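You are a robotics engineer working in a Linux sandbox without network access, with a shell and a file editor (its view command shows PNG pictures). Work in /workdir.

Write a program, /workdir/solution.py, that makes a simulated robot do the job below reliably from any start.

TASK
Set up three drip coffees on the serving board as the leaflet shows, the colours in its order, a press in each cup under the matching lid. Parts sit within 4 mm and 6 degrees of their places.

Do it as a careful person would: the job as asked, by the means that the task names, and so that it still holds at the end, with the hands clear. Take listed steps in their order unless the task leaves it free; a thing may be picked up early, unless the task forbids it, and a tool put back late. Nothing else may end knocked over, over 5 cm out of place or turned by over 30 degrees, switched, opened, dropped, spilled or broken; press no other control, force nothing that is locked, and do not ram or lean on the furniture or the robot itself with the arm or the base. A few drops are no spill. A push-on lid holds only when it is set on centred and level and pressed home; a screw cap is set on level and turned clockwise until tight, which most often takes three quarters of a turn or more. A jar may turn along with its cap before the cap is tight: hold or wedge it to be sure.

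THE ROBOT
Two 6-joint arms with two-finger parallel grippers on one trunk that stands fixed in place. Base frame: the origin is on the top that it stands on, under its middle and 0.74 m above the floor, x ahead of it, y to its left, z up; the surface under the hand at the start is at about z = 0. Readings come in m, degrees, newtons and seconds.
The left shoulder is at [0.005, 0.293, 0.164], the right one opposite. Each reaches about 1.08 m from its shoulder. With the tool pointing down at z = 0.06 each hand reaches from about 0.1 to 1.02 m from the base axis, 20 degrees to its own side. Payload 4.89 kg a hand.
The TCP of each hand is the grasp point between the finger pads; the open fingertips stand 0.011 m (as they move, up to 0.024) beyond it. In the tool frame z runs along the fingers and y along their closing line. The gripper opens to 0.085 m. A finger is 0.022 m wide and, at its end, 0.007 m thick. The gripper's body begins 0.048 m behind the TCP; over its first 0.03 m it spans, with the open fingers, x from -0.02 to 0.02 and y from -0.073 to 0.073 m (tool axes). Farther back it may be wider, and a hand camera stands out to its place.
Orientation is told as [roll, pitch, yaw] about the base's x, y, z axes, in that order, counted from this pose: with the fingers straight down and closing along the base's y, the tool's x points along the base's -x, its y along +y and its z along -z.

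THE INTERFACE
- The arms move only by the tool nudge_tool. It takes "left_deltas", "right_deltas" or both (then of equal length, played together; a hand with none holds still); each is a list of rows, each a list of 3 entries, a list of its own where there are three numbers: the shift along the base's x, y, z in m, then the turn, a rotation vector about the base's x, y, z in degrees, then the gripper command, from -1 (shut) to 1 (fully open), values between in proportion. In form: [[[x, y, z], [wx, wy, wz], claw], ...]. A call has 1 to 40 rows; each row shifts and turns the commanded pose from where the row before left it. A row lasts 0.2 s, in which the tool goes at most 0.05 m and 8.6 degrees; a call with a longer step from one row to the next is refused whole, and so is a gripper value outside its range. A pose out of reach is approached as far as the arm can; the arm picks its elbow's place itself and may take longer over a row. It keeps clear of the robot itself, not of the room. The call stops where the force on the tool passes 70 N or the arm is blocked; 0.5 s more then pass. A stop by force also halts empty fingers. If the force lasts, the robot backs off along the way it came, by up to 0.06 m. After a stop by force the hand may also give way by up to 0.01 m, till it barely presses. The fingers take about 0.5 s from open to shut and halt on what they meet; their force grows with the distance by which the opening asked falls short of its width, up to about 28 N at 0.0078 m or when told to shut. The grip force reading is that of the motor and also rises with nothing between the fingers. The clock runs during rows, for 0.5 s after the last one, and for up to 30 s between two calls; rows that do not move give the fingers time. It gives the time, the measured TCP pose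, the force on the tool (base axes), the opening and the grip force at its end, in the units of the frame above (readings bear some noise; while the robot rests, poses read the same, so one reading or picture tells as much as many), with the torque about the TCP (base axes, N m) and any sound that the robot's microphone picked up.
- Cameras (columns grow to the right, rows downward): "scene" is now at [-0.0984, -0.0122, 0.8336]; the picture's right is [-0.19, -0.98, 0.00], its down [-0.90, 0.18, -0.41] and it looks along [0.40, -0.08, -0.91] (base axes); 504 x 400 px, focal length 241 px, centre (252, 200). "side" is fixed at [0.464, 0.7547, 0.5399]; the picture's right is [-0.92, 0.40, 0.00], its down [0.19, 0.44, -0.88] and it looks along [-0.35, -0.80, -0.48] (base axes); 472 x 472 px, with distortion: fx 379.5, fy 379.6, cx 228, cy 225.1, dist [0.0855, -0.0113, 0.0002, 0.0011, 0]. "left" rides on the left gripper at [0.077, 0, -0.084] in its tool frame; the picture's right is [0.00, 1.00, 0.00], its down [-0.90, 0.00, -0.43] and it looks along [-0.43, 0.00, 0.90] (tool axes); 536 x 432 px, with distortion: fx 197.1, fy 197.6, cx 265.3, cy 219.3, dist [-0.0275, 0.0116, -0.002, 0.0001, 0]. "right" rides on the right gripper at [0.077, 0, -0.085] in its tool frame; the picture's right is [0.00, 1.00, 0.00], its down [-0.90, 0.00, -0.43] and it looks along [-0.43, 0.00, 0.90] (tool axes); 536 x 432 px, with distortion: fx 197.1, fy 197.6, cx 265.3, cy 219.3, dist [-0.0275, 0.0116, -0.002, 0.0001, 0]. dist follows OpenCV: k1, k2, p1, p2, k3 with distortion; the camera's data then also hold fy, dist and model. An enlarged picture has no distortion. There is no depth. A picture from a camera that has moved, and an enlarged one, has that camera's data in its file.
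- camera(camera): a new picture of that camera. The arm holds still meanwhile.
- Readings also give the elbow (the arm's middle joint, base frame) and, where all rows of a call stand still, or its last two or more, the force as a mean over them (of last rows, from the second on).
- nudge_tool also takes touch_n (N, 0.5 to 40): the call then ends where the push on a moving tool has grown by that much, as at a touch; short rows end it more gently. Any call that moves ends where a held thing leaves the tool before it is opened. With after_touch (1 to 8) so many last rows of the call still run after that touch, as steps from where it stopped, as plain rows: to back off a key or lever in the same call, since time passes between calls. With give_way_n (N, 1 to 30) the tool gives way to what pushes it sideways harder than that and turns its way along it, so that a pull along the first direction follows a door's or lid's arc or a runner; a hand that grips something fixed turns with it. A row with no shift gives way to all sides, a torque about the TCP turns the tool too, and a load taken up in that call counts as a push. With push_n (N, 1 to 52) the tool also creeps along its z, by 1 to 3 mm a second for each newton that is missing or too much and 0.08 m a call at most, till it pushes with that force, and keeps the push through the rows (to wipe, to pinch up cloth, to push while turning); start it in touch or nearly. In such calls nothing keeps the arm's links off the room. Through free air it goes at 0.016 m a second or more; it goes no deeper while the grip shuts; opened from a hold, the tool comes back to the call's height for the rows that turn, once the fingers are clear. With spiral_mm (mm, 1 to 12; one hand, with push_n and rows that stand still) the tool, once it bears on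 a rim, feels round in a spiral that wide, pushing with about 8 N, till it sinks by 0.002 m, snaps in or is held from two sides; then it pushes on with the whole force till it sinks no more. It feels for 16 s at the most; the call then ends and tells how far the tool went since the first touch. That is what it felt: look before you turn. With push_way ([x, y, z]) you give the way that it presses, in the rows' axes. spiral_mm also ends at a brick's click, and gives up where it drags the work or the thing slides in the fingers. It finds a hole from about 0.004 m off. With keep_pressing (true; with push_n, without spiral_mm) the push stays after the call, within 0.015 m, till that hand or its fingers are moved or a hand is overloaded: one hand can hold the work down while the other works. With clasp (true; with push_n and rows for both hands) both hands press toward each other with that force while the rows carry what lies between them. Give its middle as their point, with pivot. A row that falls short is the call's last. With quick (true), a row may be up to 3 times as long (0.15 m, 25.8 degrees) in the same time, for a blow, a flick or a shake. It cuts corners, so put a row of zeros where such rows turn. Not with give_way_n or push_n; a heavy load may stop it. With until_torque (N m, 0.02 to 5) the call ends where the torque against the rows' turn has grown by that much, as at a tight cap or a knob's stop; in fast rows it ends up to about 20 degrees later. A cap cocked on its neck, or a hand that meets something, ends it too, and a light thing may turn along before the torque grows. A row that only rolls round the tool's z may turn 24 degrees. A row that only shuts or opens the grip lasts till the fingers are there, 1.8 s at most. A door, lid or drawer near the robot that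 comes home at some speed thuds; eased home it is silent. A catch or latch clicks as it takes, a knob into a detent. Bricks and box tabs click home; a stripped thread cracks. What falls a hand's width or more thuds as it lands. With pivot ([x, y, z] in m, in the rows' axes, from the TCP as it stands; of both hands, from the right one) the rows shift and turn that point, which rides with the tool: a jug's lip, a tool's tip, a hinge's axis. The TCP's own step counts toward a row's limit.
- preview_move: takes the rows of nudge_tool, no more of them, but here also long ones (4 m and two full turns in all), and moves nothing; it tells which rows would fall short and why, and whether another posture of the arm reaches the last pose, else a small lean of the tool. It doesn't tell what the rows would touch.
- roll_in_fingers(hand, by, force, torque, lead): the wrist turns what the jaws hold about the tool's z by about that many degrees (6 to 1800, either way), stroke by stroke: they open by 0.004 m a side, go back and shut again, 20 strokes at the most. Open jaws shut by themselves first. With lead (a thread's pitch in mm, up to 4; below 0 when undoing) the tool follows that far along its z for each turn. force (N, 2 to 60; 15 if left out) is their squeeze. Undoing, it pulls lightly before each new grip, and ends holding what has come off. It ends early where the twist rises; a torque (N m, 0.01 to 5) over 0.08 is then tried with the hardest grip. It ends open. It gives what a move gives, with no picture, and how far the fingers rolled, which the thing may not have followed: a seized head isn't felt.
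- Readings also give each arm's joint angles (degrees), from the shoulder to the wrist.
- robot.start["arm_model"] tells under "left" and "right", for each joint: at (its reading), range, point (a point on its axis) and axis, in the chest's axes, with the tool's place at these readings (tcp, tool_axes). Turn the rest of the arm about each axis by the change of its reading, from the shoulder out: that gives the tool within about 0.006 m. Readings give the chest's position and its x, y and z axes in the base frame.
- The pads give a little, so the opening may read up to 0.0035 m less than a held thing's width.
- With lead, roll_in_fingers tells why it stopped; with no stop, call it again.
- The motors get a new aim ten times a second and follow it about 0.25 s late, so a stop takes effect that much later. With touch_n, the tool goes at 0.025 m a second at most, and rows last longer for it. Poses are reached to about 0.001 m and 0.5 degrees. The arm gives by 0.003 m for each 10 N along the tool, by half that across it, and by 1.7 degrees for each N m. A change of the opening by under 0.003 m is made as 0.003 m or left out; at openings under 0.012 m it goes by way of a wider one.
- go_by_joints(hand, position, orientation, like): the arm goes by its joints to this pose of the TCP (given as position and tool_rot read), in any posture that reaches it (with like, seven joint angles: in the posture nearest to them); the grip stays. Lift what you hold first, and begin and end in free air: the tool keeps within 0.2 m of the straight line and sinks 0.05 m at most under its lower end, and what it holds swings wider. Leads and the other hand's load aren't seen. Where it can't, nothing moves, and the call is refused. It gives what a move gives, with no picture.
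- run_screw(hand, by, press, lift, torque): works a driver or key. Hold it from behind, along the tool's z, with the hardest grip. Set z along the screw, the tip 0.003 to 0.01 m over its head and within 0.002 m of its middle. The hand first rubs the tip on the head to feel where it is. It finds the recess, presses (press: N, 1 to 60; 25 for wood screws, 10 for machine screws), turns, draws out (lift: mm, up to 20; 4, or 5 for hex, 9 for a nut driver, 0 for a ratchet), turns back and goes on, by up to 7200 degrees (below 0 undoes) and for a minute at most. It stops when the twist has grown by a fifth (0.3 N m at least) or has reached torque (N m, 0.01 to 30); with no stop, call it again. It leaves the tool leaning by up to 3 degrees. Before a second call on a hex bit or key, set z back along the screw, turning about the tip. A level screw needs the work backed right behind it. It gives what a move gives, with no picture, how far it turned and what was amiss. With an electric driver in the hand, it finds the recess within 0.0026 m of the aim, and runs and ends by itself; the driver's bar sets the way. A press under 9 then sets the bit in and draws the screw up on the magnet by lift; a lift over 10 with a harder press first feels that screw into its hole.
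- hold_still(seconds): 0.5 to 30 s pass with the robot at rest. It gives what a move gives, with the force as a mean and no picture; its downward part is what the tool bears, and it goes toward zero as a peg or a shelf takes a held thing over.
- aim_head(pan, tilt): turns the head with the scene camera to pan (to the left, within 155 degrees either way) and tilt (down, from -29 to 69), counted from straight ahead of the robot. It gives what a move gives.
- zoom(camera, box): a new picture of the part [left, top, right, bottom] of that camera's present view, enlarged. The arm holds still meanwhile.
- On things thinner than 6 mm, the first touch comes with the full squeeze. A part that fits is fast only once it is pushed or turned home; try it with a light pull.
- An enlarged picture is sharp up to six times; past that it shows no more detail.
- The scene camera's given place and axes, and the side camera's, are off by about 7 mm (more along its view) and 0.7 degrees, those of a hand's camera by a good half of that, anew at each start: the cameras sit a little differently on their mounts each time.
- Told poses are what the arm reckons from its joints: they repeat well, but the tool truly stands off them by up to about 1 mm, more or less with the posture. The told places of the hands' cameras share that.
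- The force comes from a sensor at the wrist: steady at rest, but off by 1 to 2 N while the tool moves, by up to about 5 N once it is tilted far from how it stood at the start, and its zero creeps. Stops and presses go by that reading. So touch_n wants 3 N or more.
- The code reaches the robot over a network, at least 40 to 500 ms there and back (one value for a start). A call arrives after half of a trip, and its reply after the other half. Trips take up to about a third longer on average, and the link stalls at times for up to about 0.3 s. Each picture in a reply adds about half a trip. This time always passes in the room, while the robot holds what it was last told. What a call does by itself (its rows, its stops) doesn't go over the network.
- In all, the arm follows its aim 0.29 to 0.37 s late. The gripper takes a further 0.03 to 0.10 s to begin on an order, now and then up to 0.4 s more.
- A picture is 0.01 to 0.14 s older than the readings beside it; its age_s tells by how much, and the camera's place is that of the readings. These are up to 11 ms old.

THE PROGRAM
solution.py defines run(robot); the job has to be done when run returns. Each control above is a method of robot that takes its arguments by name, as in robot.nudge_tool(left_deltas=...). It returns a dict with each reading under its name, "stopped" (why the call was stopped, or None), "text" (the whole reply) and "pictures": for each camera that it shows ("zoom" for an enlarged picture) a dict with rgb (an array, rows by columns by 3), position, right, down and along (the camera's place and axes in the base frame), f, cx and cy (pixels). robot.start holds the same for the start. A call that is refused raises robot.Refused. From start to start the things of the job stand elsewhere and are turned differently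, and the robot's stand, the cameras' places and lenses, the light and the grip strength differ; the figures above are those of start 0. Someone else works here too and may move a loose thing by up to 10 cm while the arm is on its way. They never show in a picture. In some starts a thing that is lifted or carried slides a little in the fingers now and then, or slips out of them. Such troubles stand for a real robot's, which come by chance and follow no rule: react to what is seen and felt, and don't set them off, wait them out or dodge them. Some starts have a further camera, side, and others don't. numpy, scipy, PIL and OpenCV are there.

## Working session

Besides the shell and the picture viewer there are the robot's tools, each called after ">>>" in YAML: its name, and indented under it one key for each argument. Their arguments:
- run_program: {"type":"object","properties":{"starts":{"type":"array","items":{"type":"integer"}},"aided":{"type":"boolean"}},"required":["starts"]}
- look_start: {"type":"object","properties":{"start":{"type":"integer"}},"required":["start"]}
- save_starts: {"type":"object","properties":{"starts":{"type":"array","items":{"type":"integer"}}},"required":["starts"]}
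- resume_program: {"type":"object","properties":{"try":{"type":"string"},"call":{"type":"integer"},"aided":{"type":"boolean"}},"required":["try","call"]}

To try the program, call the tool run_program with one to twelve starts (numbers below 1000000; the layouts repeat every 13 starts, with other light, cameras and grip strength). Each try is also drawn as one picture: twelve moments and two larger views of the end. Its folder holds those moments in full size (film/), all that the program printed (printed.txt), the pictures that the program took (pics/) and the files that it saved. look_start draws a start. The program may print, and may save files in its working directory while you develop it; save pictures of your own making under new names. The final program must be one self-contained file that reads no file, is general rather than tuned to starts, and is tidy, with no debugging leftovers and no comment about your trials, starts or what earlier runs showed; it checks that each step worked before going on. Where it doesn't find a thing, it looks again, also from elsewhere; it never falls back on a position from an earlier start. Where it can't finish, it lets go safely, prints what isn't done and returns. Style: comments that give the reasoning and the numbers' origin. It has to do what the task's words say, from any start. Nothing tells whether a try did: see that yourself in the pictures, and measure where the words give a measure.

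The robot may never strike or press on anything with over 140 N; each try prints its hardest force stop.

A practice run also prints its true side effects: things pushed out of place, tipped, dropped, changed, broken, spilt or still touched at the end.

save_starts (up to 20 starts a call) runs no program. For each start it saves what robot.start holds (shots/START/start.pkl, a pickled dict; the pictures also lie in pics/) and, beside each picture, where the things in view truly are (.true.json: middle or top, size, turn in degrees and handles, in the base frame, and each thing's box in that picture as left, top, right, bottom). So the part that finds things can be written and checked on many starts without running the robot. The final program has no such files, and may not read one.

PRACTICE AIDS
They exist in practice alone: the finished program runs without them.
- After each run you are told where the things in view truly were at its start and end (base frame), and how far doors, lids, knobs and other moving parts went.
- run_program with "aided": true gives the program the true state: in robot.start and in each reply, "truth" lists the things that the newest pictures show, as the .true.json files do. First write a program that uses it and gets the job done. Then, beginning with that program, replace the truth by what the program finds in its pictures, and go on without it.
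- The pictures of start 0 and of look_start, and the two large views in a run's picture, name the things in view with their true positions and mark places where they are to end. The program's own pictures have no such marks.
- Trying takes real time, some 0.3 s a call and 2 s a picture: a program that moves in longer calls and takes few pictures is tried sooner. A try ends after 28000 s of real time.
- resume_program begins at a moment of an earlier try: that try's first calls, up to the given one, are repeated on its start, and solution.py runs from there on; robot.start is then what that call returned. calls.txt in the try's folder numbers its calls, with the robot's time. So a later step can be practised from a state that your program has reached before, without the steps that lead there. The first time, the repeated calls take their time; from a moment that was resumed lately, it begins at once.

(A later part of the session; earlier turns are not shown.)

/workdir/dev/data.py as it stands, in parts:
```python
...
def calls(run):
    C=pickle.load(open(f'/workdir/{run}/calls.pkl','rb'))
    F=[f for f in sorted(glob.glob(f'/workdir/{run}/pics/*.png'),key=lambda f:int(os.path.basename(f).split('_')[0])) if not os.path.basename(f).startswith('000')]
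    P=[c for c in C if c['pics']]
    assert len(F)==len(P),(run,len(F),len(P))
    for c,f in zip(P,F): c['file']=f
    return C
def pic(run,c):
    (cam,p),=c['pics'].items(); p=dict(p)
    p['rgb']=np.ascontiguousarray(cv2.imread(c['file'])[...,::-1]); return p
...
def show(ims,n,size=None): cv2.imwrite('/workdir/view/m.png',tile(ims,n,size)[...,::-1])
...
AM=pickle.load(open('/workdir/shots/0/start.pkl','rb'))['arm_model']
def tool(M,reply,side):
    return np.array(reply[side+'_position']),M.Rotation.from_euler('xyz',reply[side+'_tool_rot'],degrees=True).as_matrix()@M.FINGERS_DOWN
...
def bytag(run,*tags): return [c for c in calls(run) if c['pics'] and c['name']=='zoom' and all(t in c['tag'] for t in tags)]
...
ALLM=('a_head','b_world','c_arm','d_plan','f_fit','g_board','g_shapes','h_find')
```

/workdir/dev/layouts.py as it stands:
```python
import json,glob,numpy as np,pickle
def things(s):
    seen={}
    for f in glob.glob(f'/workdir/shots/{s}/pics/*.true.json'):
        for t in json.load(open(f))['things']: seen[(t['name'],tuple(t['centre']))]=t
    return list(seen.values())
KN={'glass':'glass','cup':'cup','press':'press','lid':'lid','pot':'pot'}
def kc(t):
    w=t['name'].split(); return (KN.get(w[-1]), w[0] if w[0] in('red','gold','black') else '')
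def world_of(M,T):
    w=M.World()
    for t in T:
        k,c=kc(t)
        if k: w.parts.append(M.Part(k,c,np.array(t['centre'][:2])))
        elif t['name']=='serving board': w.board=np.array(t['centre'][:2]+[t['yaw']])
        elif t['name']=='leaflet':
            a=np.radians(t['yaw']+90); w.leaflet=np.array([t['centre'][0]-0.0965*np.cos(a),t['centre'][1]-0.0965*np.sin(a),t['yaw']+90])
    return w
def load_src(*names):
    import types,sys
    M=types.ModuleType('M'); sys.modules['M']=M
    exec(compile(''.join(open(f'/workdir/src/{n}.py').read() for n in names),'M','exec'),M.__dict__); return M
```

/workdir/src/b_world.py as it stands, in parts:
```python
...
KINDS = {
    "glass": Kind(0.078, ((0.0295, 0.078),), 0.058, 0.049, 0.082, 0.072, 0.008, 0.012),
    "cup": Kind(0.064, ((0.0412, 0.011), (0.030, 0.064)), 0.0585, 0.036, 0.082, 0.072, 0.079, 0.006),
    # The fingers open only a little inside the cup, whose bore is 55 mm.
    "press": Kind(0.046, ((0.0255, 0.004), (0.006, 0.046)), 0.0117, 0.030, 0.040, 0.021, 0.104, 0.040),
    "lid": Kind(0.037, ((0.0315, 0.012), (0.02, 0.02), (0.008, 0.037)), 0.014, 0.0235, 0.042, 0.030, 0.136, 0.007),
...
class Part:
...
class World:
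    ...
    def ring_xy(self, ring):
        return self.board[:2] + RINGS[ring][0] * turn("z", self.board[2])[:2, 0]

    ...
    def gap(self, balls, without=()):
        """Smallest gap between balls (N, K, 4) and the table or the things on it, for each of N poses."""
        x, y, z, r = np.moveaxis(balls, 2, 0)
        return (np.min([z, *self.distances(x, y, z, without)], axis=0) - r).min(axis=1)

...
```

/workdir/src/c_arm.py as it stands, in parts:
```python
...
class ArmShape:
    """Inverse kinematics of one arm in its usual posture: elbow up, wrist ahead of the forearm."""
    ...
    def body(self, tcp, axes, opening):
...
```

View /workdir/runs/021_start20/film.png

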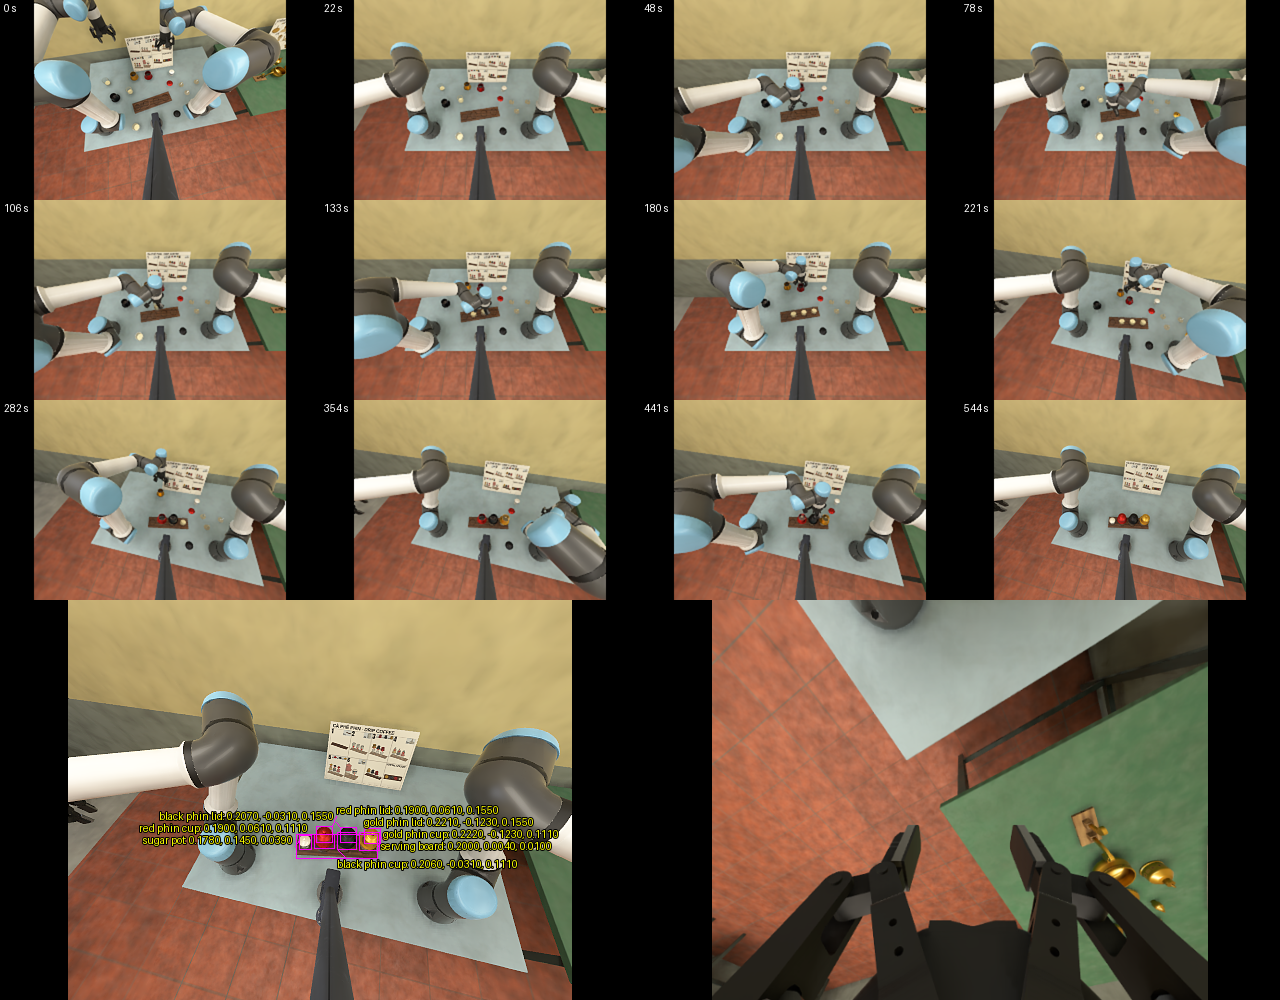

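```bash
cd /workdir && python dev/rep.py 021; ls runs/021_start20 runs/021_start20/film; cat dev/data.py
```

```text
runs/021_start18 min seat 0.68 load 0.51 fit 0.44 lowered False 0 plans 14
runs/021_start19 min seat 0.67 load 0.53 fit 0.45 lowered False 0 plans 13
runs/021_start20 min seat 0.7 load 0.58 fit 0.58 lowered False 0 plans 14
     [121] SETBACK the left hand was stopped: stopped in row 9 (left hand): the held thing left the tool; the commanded pose is now the measured one
     SLIP red cup travel after 4.3 s from [0.4787, -0.0047, 0.0551] at [0.3977, -0.0132, 0.2469] True
        set()
runs/021_start23 min seat 0.64 load 0.49 fit 0.55 lowered False 0 plans 13
runs/021_start24 min seat 0.69 load 0.56 fit 0.53 lowered False 0 plans 13
runs/021_start25 min seat 0.7 load 0.57 fit 0.58 lowered False 0 plans 14
runs/021_start20:
calls.pkl
calls.txt
film
film.png
log.txt
pics
printed.txt
solution.py

runs/021_start20/film:
00_0s.png
01_22s.png
02_48s.png
03_78s.png
04_106s.png
05_133s.png
06_180s.png
07_221s.png
08_282s.png
09_354s.png
10_441s.png
11_544s.png
import pickle,json,cv2,numpy as np,glob,os
RUNS={0:'runs/010_start0',**{s:f'runs/011_start{s}' for s in range(1,13)}}
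import functools
@functools.lru_cache(4)
def calls(run):
    C=pickle.load(open(f'/workdir/{run}/calls.pkl','rb'))
    F=[f for f in sorted(glob.glob(f'/workdir/{run}/pics/*.png'),key=lambda f:int(os.path.basename(f).split('_')[0])) if not os.path.basename(f).startswith('000')]
    P=[c for c in C if c['pics']]
    assert len(F)==len(P),(run,len(F),len(P))
    for c,f in zip(P,F): c['file']=f
    return C
def pic(run,c):
    (cam,p),=c['pics'].items(); p=dict(p)
    p['rgb']=np.ascontiguousarray(cv2.imread(c['file'])[...,::-1]); return p
def tagged(run,tag):
    return [c for c in calls(run) if c['pics'] and c['name'] in('camera','zoom') and (c['tag']==tag or (isinstance(c['tag'],tuple) and c['tag'][0]==tag))]
def tile(ims,n,size=None):
    if size: ims=[cv2.resize(i,None,fx=size/max(i.shape[:2]),fy=size/max(i.shape[:2]),interpolation=cv2.INTER_AREA) for i in ims]
    h=max(i.shape[0] for i in ims); w=max(i.shape[1] for i in ims)
    rows=(len(ims)+n-1)//n
    o=np.zeros((rows*h,n*w,3),np.uint8)
    for k,i in enumerate(ims): o[k//n*h:k//n*h+i.shape[0],k%n*w:k%n*w+i.shape[1]]=i
    return o
def show(ims,n,size=None): cv2.imwrite('/workdir/view/m.png',tile(ims,n,size)[...,::-1])
import sys; sys.path.insert(0,'/workdir/dev')
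from layouts import load_src,kc
def pinhole(p):
    if 'dist' not in p: return p
    K=np.array([[p['f'],0,p['cx']],[0,p.get('fy',p['f']),p['cy']],[0,0,1]]); K2=K.copy(); K2[1,1]=p['f']
    q=dict(p); m=cv2.initUndistortRectifyMap(K,np.array(p['dist']),None,K2,p['rgb'].shape[1::-1],cv2.CV_32FC1)
    q['rgb']=cv2.remap(p['rgb'],*m,cv2.INTER_CUBIC,borderMode=cv2.BORDER_REPLICATE); del q['dist']; return q
AM=pickle.load(open('/workdir/shots/0/start.pkl','rb'))['arm_model']
def tool(M,reply,side):
    return np.array(reply[side+'_position']),M.Rotation.from_euler('xyz',reply[side+'_tool_rot'],degrees=True).as_matrix()@M.FINGERS_DOWN
def last_reply(run,c):
    if 'left_position' in c['reply']: return c['reply']
    return [k for k in calls(run) if k['n']<c['n'] and 'left_position' in k['reply']][-1]['reply']
def picture(M,run,c,mounts={}):
    cam=c['args']['camera']
    r=last_reply(run,c); B=[M.MAST[M.MAST[:,2]<0.35]]
    for s in M.SIDES:
        t,a=tool(M,r,s); B.append(M.ArmShape(s,AM[s]).body(t[None],a[None],r[s+'_grip_width']).balls()[0])
    P=M.Picture(pinhole(pic(run,c)),mounts.get(cam,np.zeros(6)),0.02,np.vstack(B)); P.cam=cam
    return P
def truth(c,name=None): return [t for t in c['reply']['truth'] if name is None or name in t['name']]
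def draw(P,edges,im=None,scale=1):
    im=cv2.resize(P.rgb,None,fx=scale,fy=scale,interpolation=cv2.INTER_CUBIC) if im is None else im
    if edges is None: return im
    o,w=edges.nearest(1.0)
    for p,k in zip(edges.pixels,w): cv2.circle(im,tuple(int(round(v*16)) for v in (p+0.5)*scale-0.5),12,(int(255*(1-k)),int(255*k),int(255*(k<0.5))),-1,cv2.LINE_AA,4)
    return im
def nm(t):
    k,c=kc(t); return f'{c} {k}'.strip()
def foot(t): return np.array(t['centre'][:2]+[t['foot_top_z'][0]])
def nearest(c,name,at): return min([t for t in truth(c) if nm(t)==name],key=lambda t:np.linalg.norm(np.array(t['centre'])-at),default=None)
def bytag(run,*tags): return [c for c in calls(run) if c['pics'] and c['name']=='zoom' and all(t in c['tag'] for t in tags)]
import re
def mounts(run):
    """mounts from the log, by side, in order of calibration"""
    out={}; C=calls(run)
    for l in open(f'/workdir/{run}/log.txt'):
        m=re.match(r'\[(\d+)\] mount \d \(array\(\[(.*?)\]\)',l)
        if m:
            side=[c for c in C if c['n']<=int(m[1]) and c['name']=='zoom'][-1]['args']['camera']
            out[side]=np.array([float(x) for x in m[2].split(',')])
    return out
GOOD=[f'runs/017_start{s}' for s in (2,3,5,6,8,9,11)]
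ALLM=('a_head','b_world','c_arm','d_plan','f_fit','g_board','g_shapes','h_find')
```

```bash
cd /workdir && export OMP_NUM_THREADS=1 && python - <<'E'
import sys; sys.path.insert(0,'dev')
from data import *
run='runs/021_start20'
a=bytag(run,'look_for_board_and_leaflet')[1]; b=bytag(run,'inspect')[-1]
ims=[pic(run,a)['rgb'],pic(run,b)['rgb']]
print([i.shape for i in ims])
show([cv2.resize(i,None,fx=700/max(i.shape[:2]),fy=700/max(i.shape[:2]),interpolation=cv2.INTER_CUBIC) for i in ims],2)
E
grep -h SURVEYED runs/02*/log.txt | cut -c1-50 | sed 's/\[[0-9]*\] //' | cut -c1-36 | sort | uniq -c
```

```text
[(400, 504, 3), (400, 504, 3)]
     19 SURVEYED ['gold', 'black', 'red'] [ 
```

View /workdir/view/m.png

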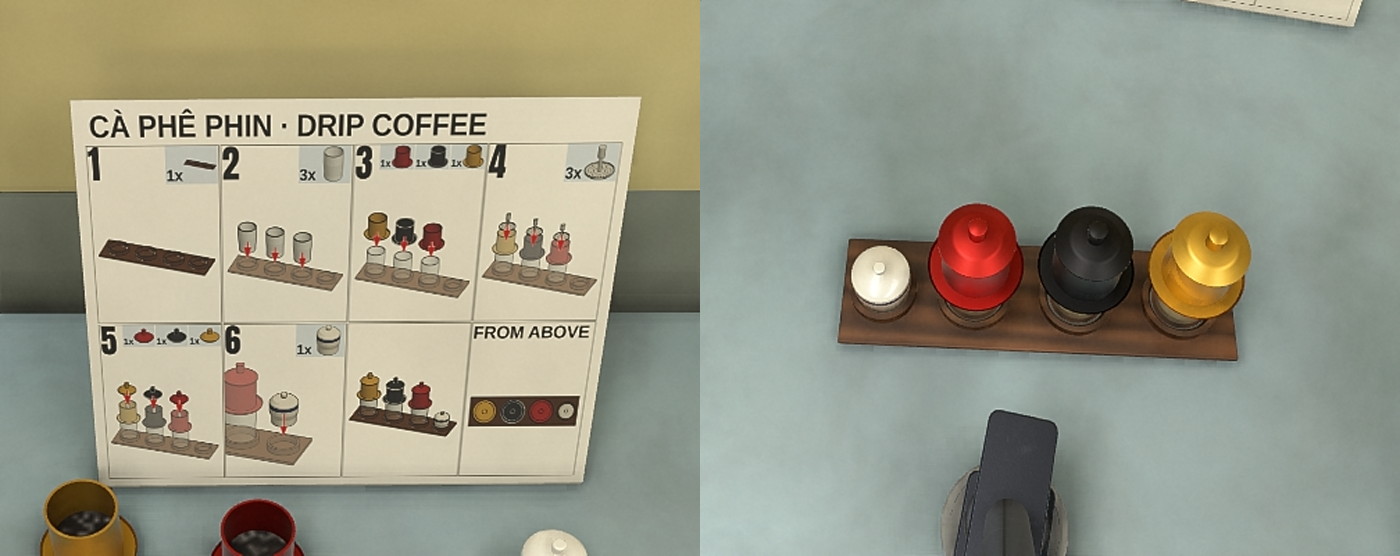

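>>> run_program:
  starts: [1300,1301,1302,1303,1304,1308]

```text
start 1300: the program ran to its end; ended at 547 s after 330 calls; force stops 0; side effects: none; picture: runs/022_start1300/film.png
truly, at the start (base frame, m): serving board middle [0.267, -0.089, 0.01], turned -91.0 degrees; coffee glass middle [0.523, 0.252, 0.039], turned -136.0 degrees; gold phin cup middle [0.403, -0.036, 0.032], turned -134.0 degrees; phin press middle [0.413, -0.428, 0.023], turned -5.0 degrees; gold phin lid middle [0.243, -0.577, 0.019], turned 49.0 degrees; coffee glass middle [0.401, 0.18, 0.039], turned 109.0 degrees; black phin cup middle [0.156, 0.317, 0.032], turned -84.0 degrees; phin press middle [0.266, -0.446, 0.023], turned 77.0 degrees; black phin lid middle [0.087, -0.274, 0.019], turned 97.0 degrees; coffee glass middle [0.117, 0.086, 0.039], turned -10.0 degrees; red phin cup middle [0.087, -0.147, 0.032], turned 50.0 degrees; phin press middle [0.398, -0.628, 0.023], turned 58.0 degrees; red phin lid middle [0.411, -0.295, 0.019], turned -46.0 degrees; sugar pot middle [0.258, -0.354, 0.031], turned 126.0 degrees; leaflet middle [0.616, -0.167, 0.133], turned -90.0 degrees
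truly, at the end (base frame, m): serving board middle [0.267, -0.089, 0.01], turned -91.0 degrees; coffee glass middle [0.267, -0.147, 0.047], turned -176.0 degrees; gold phin cup middle [0.269, 0.042, 0.111], turned -134.0 degrees; phin press middle [0.267, -0.146, 0.127], turned 45.0 degrees; gold phin lid middle [0.268, 0.042, 0.155], turned 169.0 degrees; coffee glass middle [0.268, -0.053, 0.047], turned 79.0 degrees; black phin cup middle [0.268, -0.054, 0.111], turned 7.0 degrees; phin press middle [0.269, 0.042, 0.127], turned 126.0 degrees; black phin lid middle [0.268, -0.054, 0.155], turned 97.0 degrees; coffee glass middle [0.269, 0.041, 0.047], turned -1.0 degrees; red phin cup middle [0.267, -0.146, 0.111], turned 60.0 degrees; phin press middle [0.268, -0.054, 0.127], turned 147.0 degrees; red phin lid middle [0.267, -0.146, 0.155], turned -16.0 degrees; sugar pot middle [0.266, -0.231, 0.039], turned 86.0 degrees
Done: three drip coffees and the sugar pot stand on the board.
real 596

start 1301: the program ran to its end; ended at 583 s after 341 calls; force stops 0; side effects: none; picture: runs/022_start1301/film.png
truly, at the start (base frame, m): serving board middle [0.15, 0.077, 0.01], turned 94.0 degrees; coffee glass middle [0.298, 0.325, 0.039], turned -6.0 degrees; gold phin cup middle [0.416, 0.367, 0.032], turned 37.0 degrees; phin press middle [0.163, -0.344, 0.023], turned -100.0 degrees; gold phin lid middle [0.053, -0.189, 0.019], turned 90.0 degrees; coffee glass middle [0.189, 0.353, 0.039], turned 135.0 degrees; black phin cup middle [0.395, 0.523, 0.032], turned 0.0 degrees; phin press middle [0.309, -0.233, 0.023], turned -67.0 degrees; black phin lid middle [0.457, -0.175, 0.019], turned -53.0 degrees; coffee glass middle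 [0.26, 0.52, 0.039], turned 47.0 degrees; red phin cup middle [0.307, 0.175, 0.032], turned -151.0 degrees; phin press middle [0.388, -0.276, 0.023], turned 80.0 degrees; red phin lid middle [0.318, -0.43, 0.019], turned -10.0 degrees; sugar pot middle [0.306, -0.07, 0.031], turned -39.0 degrees; leaflet middle [0.62, 0.087, 0.133], turned -90.0 degrees
truly, at the end (base frame, m): serving board middle [0.15, 0.077, 0.01], turned 94.0 degrees; coffee glass middle [0.146, 0.135, 0.047], turned -55.0 degrees; gold phin cup middle [0.158, -0.053, 0.111], turned -33.0 degrees; phin press middle [0.147, 0.135, 0.127], turned -150.0 degrees; gold phin lid middle [0.157, -0.053, 0.155], turned 91.0 degrees; coffee glass middle [0.158, -0.052, 0.047], turned 135.0 degrees; black phin cup middle [0.151, 0.041, 0.111], turned -92.0 degrees; phin press middle [0.157, -0.053, 0.127], turned -67.0 degrees; black phin lid middle [0.151, 0.041, 0.155], turned -53.0 degrees; coffee glass middle [0.151, 0.041, 0.047], turned -53.0 degrees; red phin cup middle [0.146, 0.135, 0.111], turned -161.0 degrees; phin press middle [0.151, 0.041, 0.127], turned 80.0 degrees; red phin lid middle [0.146, 0.136, 0.155], turned 79.0 degrees; sugar pot middle [0.142, 0.219, 0.039], turned -28.0 degrees; burner ear middle [0.24, -0.926, 0.05], turned 90.0 degrees; burner ear middle [0.239, -1.004, 0.05], turned -90.0 degrees
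Done: three drip coffees and the sugar pot stand on the board.
real 644

start 1302: the program ran to its end; ended at 567 s after 341 calls; force stops 0; side effects: none; picture: runs/022_start1302/film.png
truly, at the start (base frame, m): serving board middle [0.255, 0.088, 0.01], turned -87.0 degrees; coffee glass middle [0.474, 0.396, 0.039], turned -120.0 degrees; gold phin cup middle [0.445, 0.261, 0.032], turned 134.0 degrees; phin press middle [0.107, 0.124, 0.023], turned -161.0 degrees; gold phin lid middle [0.305, -0.18, 0.019], turned 33.0 degrees; coffee glass middle [0.17, 0.573, 0.039], turned 176.0 degrees; black phin cup middle [0.26, 0.448, 0.032], turned -23.0 degrees; phin press middle [0.488, -0.329, 0.023], turned 74.0 degrees; black phin lid middle [0.135, -0.2, 0.019], turned -93.0 degrees; coffee glass middle [0.101, 0.262, 0.039], turned 163.0 degrees; red phin cup middle [0.456, 0.054, 0.032], turned -62.0 degrees; phin press middle [0.178, -0.355, 0.023], turned -162.0 degrees; red phin lid middle [0.439, -0.103, 0.019], turned 120.0 degrees; sugar pot middle [0.357, 0.034, 0.031], turned 92.0 degrees; leaflet middle [0.648, -0.007, 0.133], turned -86.0 degrees
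truly, at the end (base frame, m): serving board middle [0.255, 0.088, 0.01], turned -87.0 degrees; coffee glass middle [0.248, 0.217, 0.047], turned -160.0 degrees; gold phin cup middle [0.248, 0.217, 0.111], turned 133.0 degrees; phin press middle [0.253, 0.122, 0.127], turned -150.0 degrees; gold phin lid middle [0.248, 0.217, 0.155], turned 62.0 degrees; coffee glass middle [0.258, 0.03, 0.047], turned 106.0 degrees; black phin cup middle [0.252, 0.123, 0.111], turned -62.0 degrees; phin press middle [0.257, 0.03, 0.127], turned 74.0 degrees; black phin lid middle [0.252, 0.122, 0.155], turned -63.0 degrees; coffee glass middle [0.252, 0.123, 0.047], turned 153.0 degrees; red phin cup middle [0.257, 0.03, 0.111], turned -72.0 degrees; phin press middle [0.247, 0.217, 0.127], turned -102.0 degrees; red phin lid middle [0.257, 0.031, 0.155], turned 140.0 degrees; sugar pot middle [0.263, -0.055, 0.039], turned 61.0 degrees; burner ear middle [0.241, -0.926, 0.05], turned 90.0 degrees; burner ear middle [0.239, -1.004, 0.05], turned -90.0 degrees
Done: three drip coffees and the sugar pot stand on the board.
real 620

start 1303: the program ran to its end; ended at 528 s after 340 calls; force stops 0; side effects: none; picture: runs/022_start1303/film.png
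truly, at the start (base frame, m): serving board middle [0.252, -0.149, 0.01], turned -94.0 degrees; coffee glass middle [0.209, 0.093, 0.039], turned -89.0 degrees; gold phin cup middle [0.315, 0.103, 0.032], turned -75.0 degrees; phin press middle [0.291, -0.406, 0.023], turned 91.0 degrees; gold phin lid middle [0.004, -0.221, 0.019], turned -110.0 degrees; coffee glass middle [0.176, 0.257, 0.039], turned 91.0 degrees; black phin cup middle [0.463, 0.275, 0.032], turned 96.0 degrees; phin press middle [0.111, -0.236, 0.023], turned -40.0 degrees; black phin lid middle [0.466, -0.408, 0.019], turned -22.0 degrees; coffee glass middle [0.311, 0.379, 0.039], turned -173.0 degrees; red phin cup middle [0.423, -0.034, 0.032], turned 23.0 degrees; phin press middle [0.179, -0.492, 0.023], turned 160.0 degrees; red phin lid middle [0.254, -0.593, 0.019], turned -15.0 degrees; sugar pot middle [0.426, -0.26, 0.031], turned 56.0 degrees; leaflet middle [0.64, -0.087, 0.133], turned -89.0 degrees
truly, at the end (base frame, m): serving board middle [0.252, -0.149, 0.01], turned -94.0 degrees; coffee glass middle [0.26, -0.019, 0.047], turned -89.0 degrees; gold phin cup middle [0.261, -0.019, 0.111], turned -85.0 degrees; phin press middle [0.248, -0.208, 0.127], turned 141.0 degrees; gold phin lid middle [0.26, -0.019, 0.155], turned -80.0 degrees; coffee glass middle [0.248, -0.207, 0.047], turned -158.0 degrees; black phin cup middle [0.254, -0.114, 0.111], turned 86.0 degrees; phin press middle [0.255, -0.114, 0.127], turned -30.0 degrees; black phin lid middle [0.254, -0.115, 0.155], turned 18.0 degrees; coffee glass middle [0.254, -0.113, 0.047], turned 115.0 degrees; red phin cup middle [0.248, -0.208, 0.111], turned 12.0 degrees; phin press middle [0.262, -0.019,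 0.127], turned -121.0 degrees; red phin lid middle [0.248, -0.208, 0.155], turned 74.0 degrees; sugar pot middle [0.244, -0.291, 0.039], turned 6.0 degrees
Done: three drip coffees and the sugar pot stand on the board.
real 586

start 1304: the program ran to its end; ended at 584 s after 430 calls; force stops 0; side effects: none; picture: runs/022_start1304/film.png
truly, at the start (base frame, m): serving board middle [0.15, 0.106, 0.01], turned 80.0 degrees; coffee glass middle [0.304, 0.306, 0.039], turned 106.0 degrees; gold phin cup middle [0.435, 0.27, 0.032], turned 83.0 degrees; phin press middle [0.45, -0.071, 0.023], turned 58.0 degrees; gold phin lid middle [0.37, -0.319, 0.019], turned 179.0 degrees; coffee glass middle [0.271, 0.465, 0.039], turned 179.0 degrees; black phin cup middle [0.396, 0.55, 0.032], turned 107.0 degrees; phin press middle [0.376, -0.16, 0.023], turned 131.0 degrees; black phin lid middle [0.162, -0.349, 0.019], turned -87.0 degrees; coffee glass middle [0.461, 0.375, 0.039], turned 73.0 degrees; red phin cup middle [0.425, 0.071, 0.032], turned -94.0 degrees; phin press middle [0.241, -0.151, 0.023], turned 79.0 degrees; red phin lid middle [0.197, -0.246, 0.019], turned -148.0 degrees; sugar pot middle [0.28, 0.162, 0.031], turned 108.0 degrees; leaflet middle [0.655, 0.057, 0.133], turned -93.0 degrees
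truly, at the end (base frame, m): serving board middle [0.15, 0.106, 0.01], turned 80.0 degrees; coffee glass middle [0.159, 0.164, 0.047], turned 66.0 degrees; gold phin cup middle [0.423, 0.292, 0.035], turned -38.0 degrees; phin press middle [0.45, -0.071, 0.023], turned 58.0 degrees; gold phin lid middle [0.37, -0.319, 0.019], turned 179.0 degrees; coffee glass middle [0.127, -0.021, 0.047], turned 89.0 degrees; black phin cup middle [0.144, 0.071, 0.111], turned 25.0 degrees; phin press middle [0.376, -0.16, 0.023], turned 131.0 degrees; black phin lid middle [0.162, -0.349, 0.019], turned -87.0 degrees; coffee glass middle [0.144, 0.071, 0.047], turned 17.0 degrees; red phin cup middle [0.159, 0.164, 0.111], turned -104.0 degrees; phin press middle [0.241, -0.151, 0.023], turned 79.0 degrees; red phin lid middle [0.197, -0.246, 0.019], turned -148.0 degrees; sugar pot middle [0.28, 0.162, 0.031], turned 108.0 degrees; burner ear middle [0.24, -0.926, 0.05], turned 90.0 degrees; burner ear middle [0.239, -1.004, 0.05], turned -90.0 degrees
Setback: the left hand was stopped: stopped in row 7 (left hand): the held thing left the tool; the commanded pose is now the measured one.
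Setback: no gold cup is to be found.
Setback: no gold cup is to be found.
Setback: no gold cup is to be found.
Setback: no gold cup is to be found.
Not done: gold cup, press, press, press, gold lid, black lid, red lid, pot.
real 692

start 1308: the program ran to its end; ended at 636 s after 356 calls; force stops 0; side effects: none; picture: runs/022_start1308/film.png
truly, at the start (base frame, m): serving board middle [0.262, -0.103, 0.01], turned -91.0 degrees; coffee glass middle [0.49, 0.273, 0.039], turned -114.0 degrees; gold phin cup middle [0.289, 0.39, 0.032], turned 45.0 degrees; phin press middle [0.133, -0.267, 0.023], turned -1.0 degrees; gold phin lid middle [0.168, -0.518, 0.019], turned 125.0 degrees; coffee glass middle [0.15, 0.326, 0.039], turned -119.0 degrees; black phin cup middle [0.109, 0.115, 0.032], turned -13.0 degrees; phin press middle [0.203, -0.416, 0.023], turned 158.0 degrees; black phin lid middle [0.383, -0.065, 0.019], turned 20.0 degrees; coffee glass middle [0.415, 0.091, 0.039], turned -81.0 degrees; red phin cup middle [0.109, -0.074, 0.032], turned 171.0 degrees; phin press middle [0.42, -0.271, 0.023], turned -62.0 degrees; red phin lid middle [0.367, -0.539, 0.019], turned -166.0 degrees; sugar pot middle [0.416, -0.15, 0.031], turned 175.0 degrees; leaflet middle [0.623, -0.001, 0.133], turned -84.0 degrees; burner ear middle [0.241, -1.126, 0.05], turned 90.0 degrees
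truly, at the end (base frame, m): serving board middle [0.262, -0.103, 0.01], turned -91.0 degrees; coffee glass middle [0.263, -0.067, 0.047], turned -104.0 degrees; gold phin cup middle [0.263, 0.027, 0.111], turned -15.0 degrees; phin press middle [0.261, -0.163, 0.127], turned 10.0 degrees; gold phin lid middle [0.263, 0.027, 0.155], turned 175.0 degrees; coffee glass middle [0.261, -0.162, 0.047], turned -121.0 degrees; black phin cup middle [0.264, -0.068, 0.111], turned -42.0 degrees; phin press middle [0.264, 0.027, 0.127], turned -133.0 degrees; black phin lid middle [0.264, -0.069, 0.155], turned 21.0 degrees; coffee glass middle [0.263, 0.027, 0.047], turned -91.0 degrees; red phin cup middle [0.262, -0.163, 0.111], turned 111.0 degrees; phin press middle [0.264, -0.069, 0.127], turned -62.0 degrees; red phin lid middle [0.262, -0.163, 0.155], turned -106.0 degrees; sugar pot middle [0.261, -0.245, 0.039], turned -155.0 degrees
Done: three drip coffees and the sugar pot stand on the board.
real 705
```

```bash
cd /workdir && export OMP_NUM_THREADS=1 && python dev/rep.py 022; grep -n -B8 -A3 "left the tool" runs/022_start1304/log.txt | cut -c1-170 | head -30; python - <<'E'
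import sys; sys.path.insert(0,'dev')
from data import *
run='runs/022_start1304'
C=calls(run); i=[c['n'] for c in C if 'left the tool' in (c['reply'].get('stopped') or '')][0]
Z=[c for c in C if c['n']>i and c['name']=='zoom'][:12]
print([(c['n'],c['args']['camera']) for c in Z])
show([pic(run,c)['rgb'] for c in Z],4,380)
E
```

```text
runs/022_start1300 min seat 0.72 load 0.57 fit 0.57 lowered False 0 plans 13
runs/022_start1301 min seat 0.72 load 0.52 fit 0.0 lowered False 0 plans 16
     [64]   take False 0.0824
     [185]   take False 0.0403
runs/022_start1302 min seat 0.68 load 0.59 fit 0.06 lowered False 0 plans 15
     [69]   take False 0.0825
runs/022_start1303 min seat 0.71 load 0.54 fit 0.57 lowered False 0 plans 14
runs/022_start1304 min seat 0.81 load 0.58 fit 0.05 lowered False 1 plans 7
     [127]   take False 0.0824
     [139] SETBACK the left hand was stopped: stopped in row 7 (left hand): the held thing left the tool; the commanded pose is now the measured one
     [226]   lowered False [-0.2 -0.7  5. ] touch
     [236] SETBACK no gold cup is to be found
     [300] SETBACK no gold cup is to be found
     [364] SETBACK no gold cup is to be found
     [428] SETBACK no gold cup is to be found
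     SLIP gold cup travel after 4.3 s from [0.432, 0.1961, 0.0557] at [0.4124, 0.1477, 0.1634] True
        set()
runs/022_start1308 min seat 0.65 load 0.56 fit 0.59 lowered False 2 plans 14
     [336]   lowered False [0.2 0.2 7.5] touch
     [343]   lowered False [-0.  -0.1  8. ] touch
49-[123]   note ['gold cup', 'pot'] missing {} extra {}
50-[125]   fit gold cup sup 0.05 shift [-3.1  5.7] 
51-[127]   note ['gold cup', 'pot'] missing {} extra {}
52-[127]   take False 0.0824
53-[127] PLAN gold cup [0.4317 0.1957] -> 0 [ 0.1272 -0.0236] left park 120.0 lean 0.0 -20.0 -60.0 0.1
54-[130]   note ['gold cup', 'pot'] missing {} extra {}
55-[132]   fit gold cup sup 0.70 shift [0.1 0. ] 
56-[137]   take True 0.0576
57:[139]   !! nudge_tool heard: thud / stopped in row 7 (left hand): the held thing left the tool; the commanded pose is now the measured one
58:[139] SETBACK the left hand was stopped: stopped in row 7 (left hand): the held thing left the tool; the commanded pose is now the measured one
59-[145]   note ['red lid', 'black lid'] missing {'press': 3, 'pot': 1, 'gold cup': 1, 'gold lid': 1, 'black cup': 1} extra {}
60-[146]   note ['pot', 'red lid', 'press', 'press'] missing {'press': 1, 'gold cup': 1, 'gold lid': 1, 'black cup': 1} extra {}
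61-[147]   note [] missing {'press': 1, 'gold cup': 1, 'gold lid': 1, 'black cup': 1} extra {}
[(144, 'scene'), (145, 'scene'), (146, 'scene'), (147, 'scene'), (148, 'scene'), (149, 'scene'), (150, 'scene'), (153, 'left'), (154, 'left'), (155, 'left'), (160, 'right'), (161, 'right')]
```

View /workdir/view/m.png

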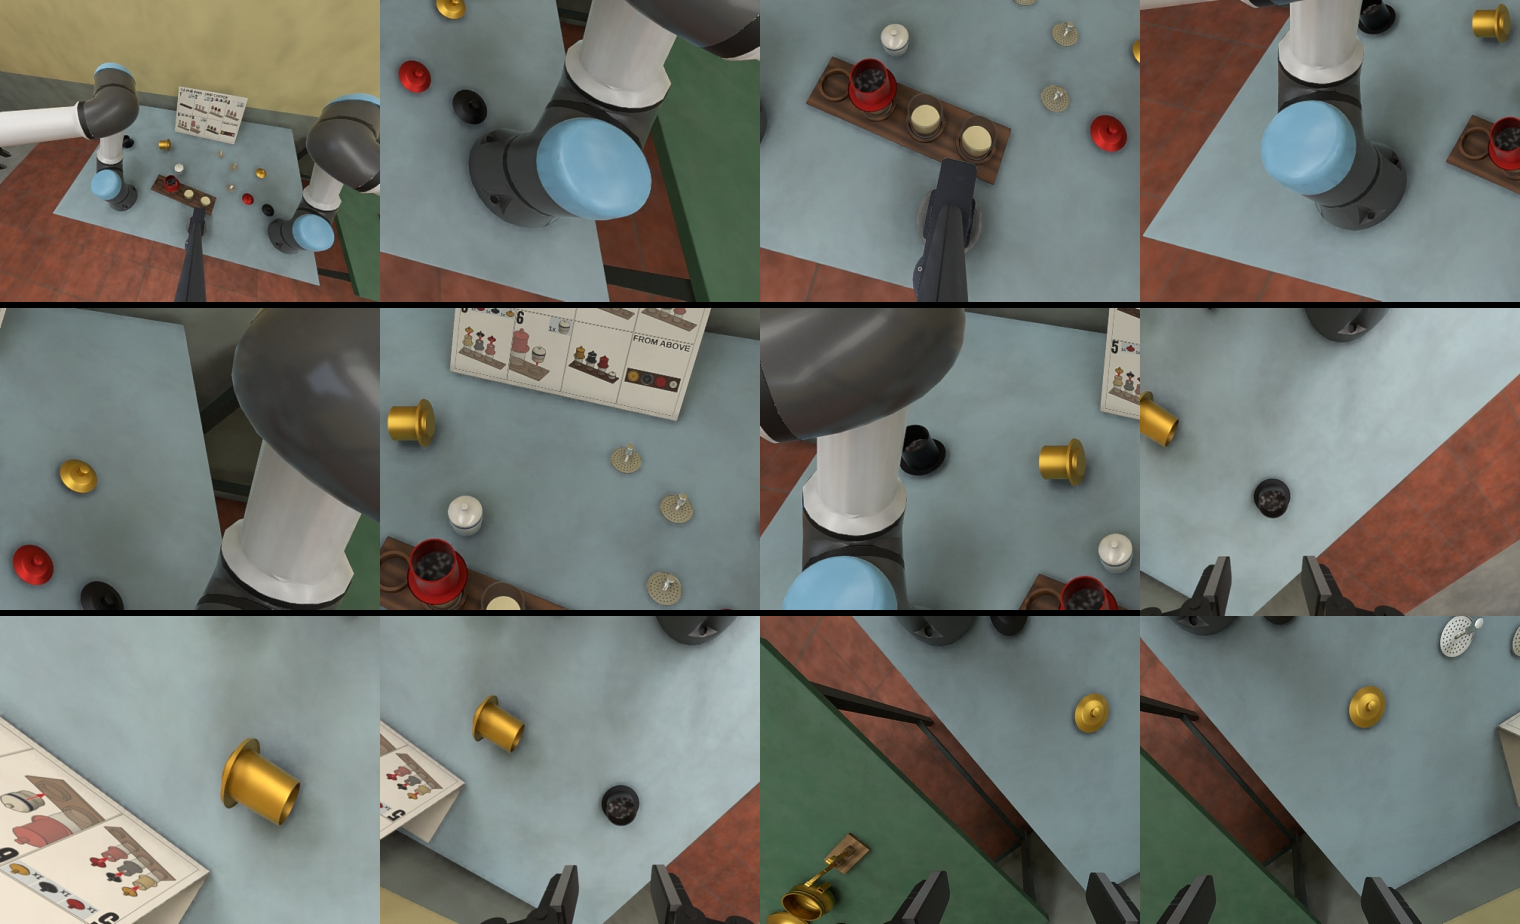

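```bash
cd /workdir && export OMP_NUM_THREADS=1 && tail -22 runs/022_start1308/log.txt | cut -c1-170; echo; grep -B7 -A6 "lowered False" runs/022_start1304/log.txt | cut -c1-170; python - <<'E'
import sys; sys.path.insert(0,'dev')
from data import *
for run,ns in (('runs/022_start1308',range(333,352)),('runs/022_start1304',range(224,234))):
  for c in calls(run):
    if c['n'] in ns and c['name']=='nudge_tool':
        s=[k for k in c['args'] if 'deltas' in k][0][:-7]; r=c['reply']
        print(c['n'],c['tag'][:2],r[s+'_position'],r[s+'_tool_rot'],r[s+'_contact_force'],r[s+'_wrist_torque'],r[s+'_grip_width'],(r['stopped'] or '')[:60])
E
```

```text
[312]   seat 0.72 [-0.   1.1]
[313]   load firm 0.72 slid 0.72 0.72 off [-1.6 -0.9 -0.9] tilt 0.2 w 0.0136 
[315]   lowered True [ 0.   0.4 -0.8] touch
[318]   fit gold lid sup 0.73 shift [-0.2  0.2] 
[318] PLAN pot [ 0.4182 -0.1498] -> 3 [ 0.2629 -0.2465] right park 120.0 lean 0.0 20.0 50.0 3.1
[321]   note ['pot'] missing {} extra {}
[323]   fit pot sup 0.59 shift [0.5 0.8] 
[327]   take True 0.0516
[330]   seat 0.81 [-1.6  0.7]
[331]   load firm 0.59 slid 0.58 0.42 off [-1.1 -0.8  0.3] tilt 0.3 w 0.0516 
[336]   lowered False [0.2 0.2 7.5] touch
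[340]   seat 0.84 [-1.4  0.6]
[341]   load firm 0.56 slid 0.55 0.45 off [-1.5 -0.6  0.1] tilt 0.3 w 0.0516 
[343]   lowered False [-0.  -0.1  8. ] touch
[347]   seat 0.83 [-1.5  0.4]
[348]   load firm 0.55 slid 0.56 0.38 off [-1.8 -1.1  0.3] tilt 0.2 w 0.0516 
[350]   lowered True [0.1 0.  0.7] touch
[353]   fit pot sup 0.64 shift [0.5 0.3] 
[356]   fit gold lid sup 0.77 shift [-13.5   4.7] 
[356]   fit black lid sup 0.73 shift [-12.7   5.3] 
[356]   fit red lid sup 0.79 shift [-11.6   5.3] 
[356]   fit pot sup 0.78 shift [-11.3   4.5] 

[203] PLAN black cup [0.3971 0.5509] -> 1 [0.1435 0.069 ] left park 120.0 lean 0.0 40.0 -50.0 0.3
[208]   note ['black cup'] missing {'gold cup': 1} extra {}
[210]   fit black cup sup 0.85 shift [0.  0.1] 
[217]   take True 0.059
[220]   fit glass sup 0.81 shift [0.1 0.5] 
[220]   seat 0.81 [-0.1  1.6]
[221]   load firm 0.68 slid 0.89 0.89 off [ 0.3 -0.2 -0.9] tilt 1.1 w 0.0583 
[226]   lowered False [-0.2 -0.7  5. ] touch
[230]   fit glass sup 0.83 shift [ 0.2 -0.2] 
[230]   seat 0.83 [0.1 1.5]
[231]   load firm 0.45 slid 0.84 0.85 off [ 1.9 -0.2 -5.8] tilt 0.6 w 0.0576 
[233]   lowered True [ 0.2 -0.  -0.1] touch
[236]   fit black cup sup 0.74 shift [-0.3  0.4] 
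[236] SETBACK no gold cup is to be found
333 ('settle', 'lower_load') [0.2622, -0.2439, 0.0732] [-0.1, -0.5, 50.2] [-0.4, 0.2, -0.6] [-0.05, -0.03, 0.0] 0.0516 
334 ('settle', 'lower_load') [0.2611, -0.2451, 0.0735] [-0.5, -0.1, 50.2] [-0.1, -0.3, -1.2] [0.03, 0.0, -0.01] 0.0516 
335 ('settle', 'lower_load') [0.2623, -0.2439, 0.0731] [-0.5, -0.1, 50.2] [-0.2, -0.3, -1.4] [0.04, -0.02, 0.01] 0.0516 
336 ('lower', 'lower_load') [0.2616, -0.244, 0.0608] [-0.3, -0.1, 50.2] [-1.5, -0.1, -1.6] [0.05, -0.06, 0.0] 0.0516 stopped in row 7 (right hand): the force on the tool changed
337 ('follow', 'go') [0.2613, -0.244, 0.081] [-0.3, -0.1, 50.2] [-0.2, -0.5, -1.4] [0.06, -0.01, 0.0] 0.0516 
339 ('follow', 'try_travel') [0.2759, -0.2274, 0.1847] [0.2, -0.3, 50.2] [-0.6, 0.1, -1.1] [-0.01, -0.08, 0.01] 0.0516 
342 ('follow', 'lower_load') [0.2619, -0.2444, 0.0739] [0.2, -0.3, 50.2] [-0.4, 0.1, -1.2] [-0.03, -0.03, 0.02] 0.0516 
343 ('lower', 'lower_load') [0.2619, -0.2445, 0.0615] [0.2, -0.3, 50.2] [-0.5, -0.2, -1.5] [0.01, -0.05, 0.0] 0.0516 stopped in row 7 (right hand): the force on the tool changed
344 ('follow', 'go') [0.2617, -0.2442, 0.0814] [0.2, -0.3, 50.2] [-0.7, -0.1, -1.4] [0.01, -0.08, -0.01] 0.0516 
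346 ('follow', 'try_travel') [0.2763, -0.2265, 0.1838] [-0.3, -0.1, 50.2] [-0.3, -0.3, -0.7] [0.03, -0.02, 0.01] 0.0516 
349 ('follow', 'lower_load') [0.2616, -0.244, 0.0726] [-0.3, -0.1, 50.2] [-0.6, -0.2, -0.9] [0.02, -0.07, 0.03] 0.0516 
350 ('lower', 'lower_load') [0.2618, -0.2441, 0.054] [-0.2, -0.1, 50.2] [-0.5, -0.4, 0.2] [0.05, -0.02, 0.02] 0.0516 stopped in row 9 (right hand): the force on the tool changed
351 ('set_opening', 'release') [0.2618, -0.2441, 0.0539] [-0.2, -0.1, 50.2] [0.0, -0.1, -0.1] [0.0, -0.01, 0.01] 0.0648 
224 ('settle', 'lower_load') [0.1437, 0.0722, 0.149] [0.0, -1.1, -50.2] [-0.5, -0.2, -0.8] [0.04, -0.1, 0.03] 0.0576 
225 ('settle', 'lower_load') [0.1426, 0.0719, 0.1485] [0.0, -1.1, -50.2] [-0.3, -0.4, -0.6] [0.07, -0.07, 0.01] 0.0576 
226 ('lower', 'lower_load') [0.1428, 0.0714, 0.1401] [0.0, -1.2, -50.2] [0.0, -0.5, 0.6] [0.03, -0.06, 0.02] 0.0576 stopped in row 6 (left hand): the force on the tool changed 
227 ('follow', 'go') [0.1427, 0.0716, 0.1538] [0.0, -1.2, -50.2] [-0.5, -0.3, -1.4] [0.04, -0.08, -0.01] 0.0576 
229 ('follow', 'try_travel') [0.1889, 0.0164, 0.1713] [0.5, -1.1, -50.2] [-1.0, -0.2, -0.5] [0.03, -0.15, 0.01] 0.0576 
232 ('follow', 'lower_load') [0.1423, 0.0729, 0.1536] [0.3, -1.4, -50.2] [-0.4, -0.5, -0.7] [0.07, -0.07, 0.02] 0.0576 
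233 ('lower', 'lower_load') [0.1425, 0.0725, 0.14] [0.3, -1.5, -50.2] [-0.4, -0.8, 0.7] [0.03, -0.06, 0.03] 0.0576 stopped in row 7 (left hand): the force on the tool changed 
```

```bash
cd /workdir && export OMP_NUM_THREADS=1 && cat dev/layouts.py && python - <<'E'
import sys; sys.path.insert(0,'dev')
from data import *
M=load_src(*ALLM)
run='runs/022_start1308'
C={c['n']:c for c in calls(run)}
W=M.World([],np.array([0.262,-0.103,-91.0]))
for ring in range(3):
    for k in ('glass','cup','lid'):
        W.parts.append(M.Part(k,'',W.ring_xy(ring),M.KINDS[k].seat_z,ring))
for n in (336,343,350):
    t,a=tool(M,C[n]['reply'],'right'); B=M.ArmShape('right',AM['right']).body(t[None],a[None],0.0516)
    for name,b in (('grip',B.grip),('bulk',B.bulk)):
        g=np.array([W.gap(b[:,i:i+1])[0] for i in range(b.shape[1])]); i=np.argsort(g)[:4]
        print(n,name,i,g[i].round(4),b[0,i[0]].round(3))
    print(C[n]['reply']['text'][:200]); print(C[n]['reply']['right_joint angles'])
ims=[pic(run,C[n])['rgb'] for n in (330,331,353,356)]
show(ims,4,400)
E
```

```text
import json,glob,numpy as np,pickle
def things(s):
    seen={}
    for f in glob.glob(f'/workdir/shots/{s}/pics/*.true.json'):
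        for t in json.load(open(f))['things']: seen[(t['name'],tuple(t['centre']))]=t
    return list(seen.values())
KN={'glass':'glass','cup':'cup','press':'press','lid':'lid','pot':'pot'}
def kc(t):
    w=t['name'].split(); return (KN.get(w[-1]), w[0] if w[0] in('red','gold','black') else '')
def world_of(M,T):
    w=M.World()
    for t in T:
        k,c=kc(t)
        if k: w.parts.append(M.Part(k,c,np.array(t['centre'][:2])))
        elif t['name']=='serving board': w.board=np.array(t['centre'][:2]+[t['yaw']])
        elif t['name']=='leaflet':
            a=np.radians(t['yaw']+90); w.leaflet=np.array([t['centre'][0]-0.0965*np.cos(a),t['centre'][1]-0.0965*np.sin(a),t['yaw']+90])
    return w
def load_src(*names):
    import types,sys
    M=types.ModuleType('M'); sys.modules['M']=M
    exec(compile(''.join(open(f'/workdir/src/{n}.py').read() for n in names),'M','exec'),M.__dict__); return M
336 grip [23 24  6  2] [0.0045 0.0075 0.0081 0.0135] [ 0.289 -0.211  0.143  0.021]
336 bulk [32 30  0 33] [0.0477 0.0807 0.084  0.089 ] [ 0.261 -0.244  0.263  0.069]
time_s: 601.3
left_position: [0.0261, 0.7473, 0.36]
left_tool_rot: [-0.1, 0.0, 120.0]
left_contact_force: [0.3, 1.1, -0.2]
left_wrist_torque: [-0.15, 0.04, 0.0]
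left_grip_width: 0.0212
left_finger_for
[11.3, -23.5, 0.0, 153.4, 130.2, 90.2, -38.9]
343 grip [23  6 24  1] [0.0059 0.0085 0.0092 0.0138] [ 0.289 -0.212  0.144  0.021]
343 bulk [32 30  0 33] [0.0497 0.0825 0.084  0.089 ] [ 0.262 -0.246  0.263  0.069]
time_s: 613.0
left_position: [0.0261, 0.7473, 0.36]
left_tool_rot: [-0.1, -0.1, 120.0]
left_contact_force: [0.0, 1.2, 0.2]
left_wrist_torque: [-0.16, -0.01, 0.0]
left_grip_width: 0.0212
left_finger_fo
[10.7, -23.8, 0.0, 153.4, 129.7, 89.7, -39.5]
350 grip [23 24  6  3] [0.0048 0.0055 0.0081 0.0123] [ 0.289 -0.211  0.136  0.021]
350 bulk [32 33 30 29] [0.0428 0.069  0.075  0.0838] [ 0.261 -0.244  0.256  0.069]
time_s: 625.0
left_position: [0.0261, 0.7473, 0.36]
left_tool_rot: [-0.1, 0.0, 120.0]
left_contact_force: [-0.2, 1.2, 0.1]
left_wrist_torque: [-0.18, -0.03, 0.0]
left_grip_width: 0.0212
left_finger_fo
[11.2, -22.2, 0.0, 154.1, 132.2, 90.1, -39.0]
```

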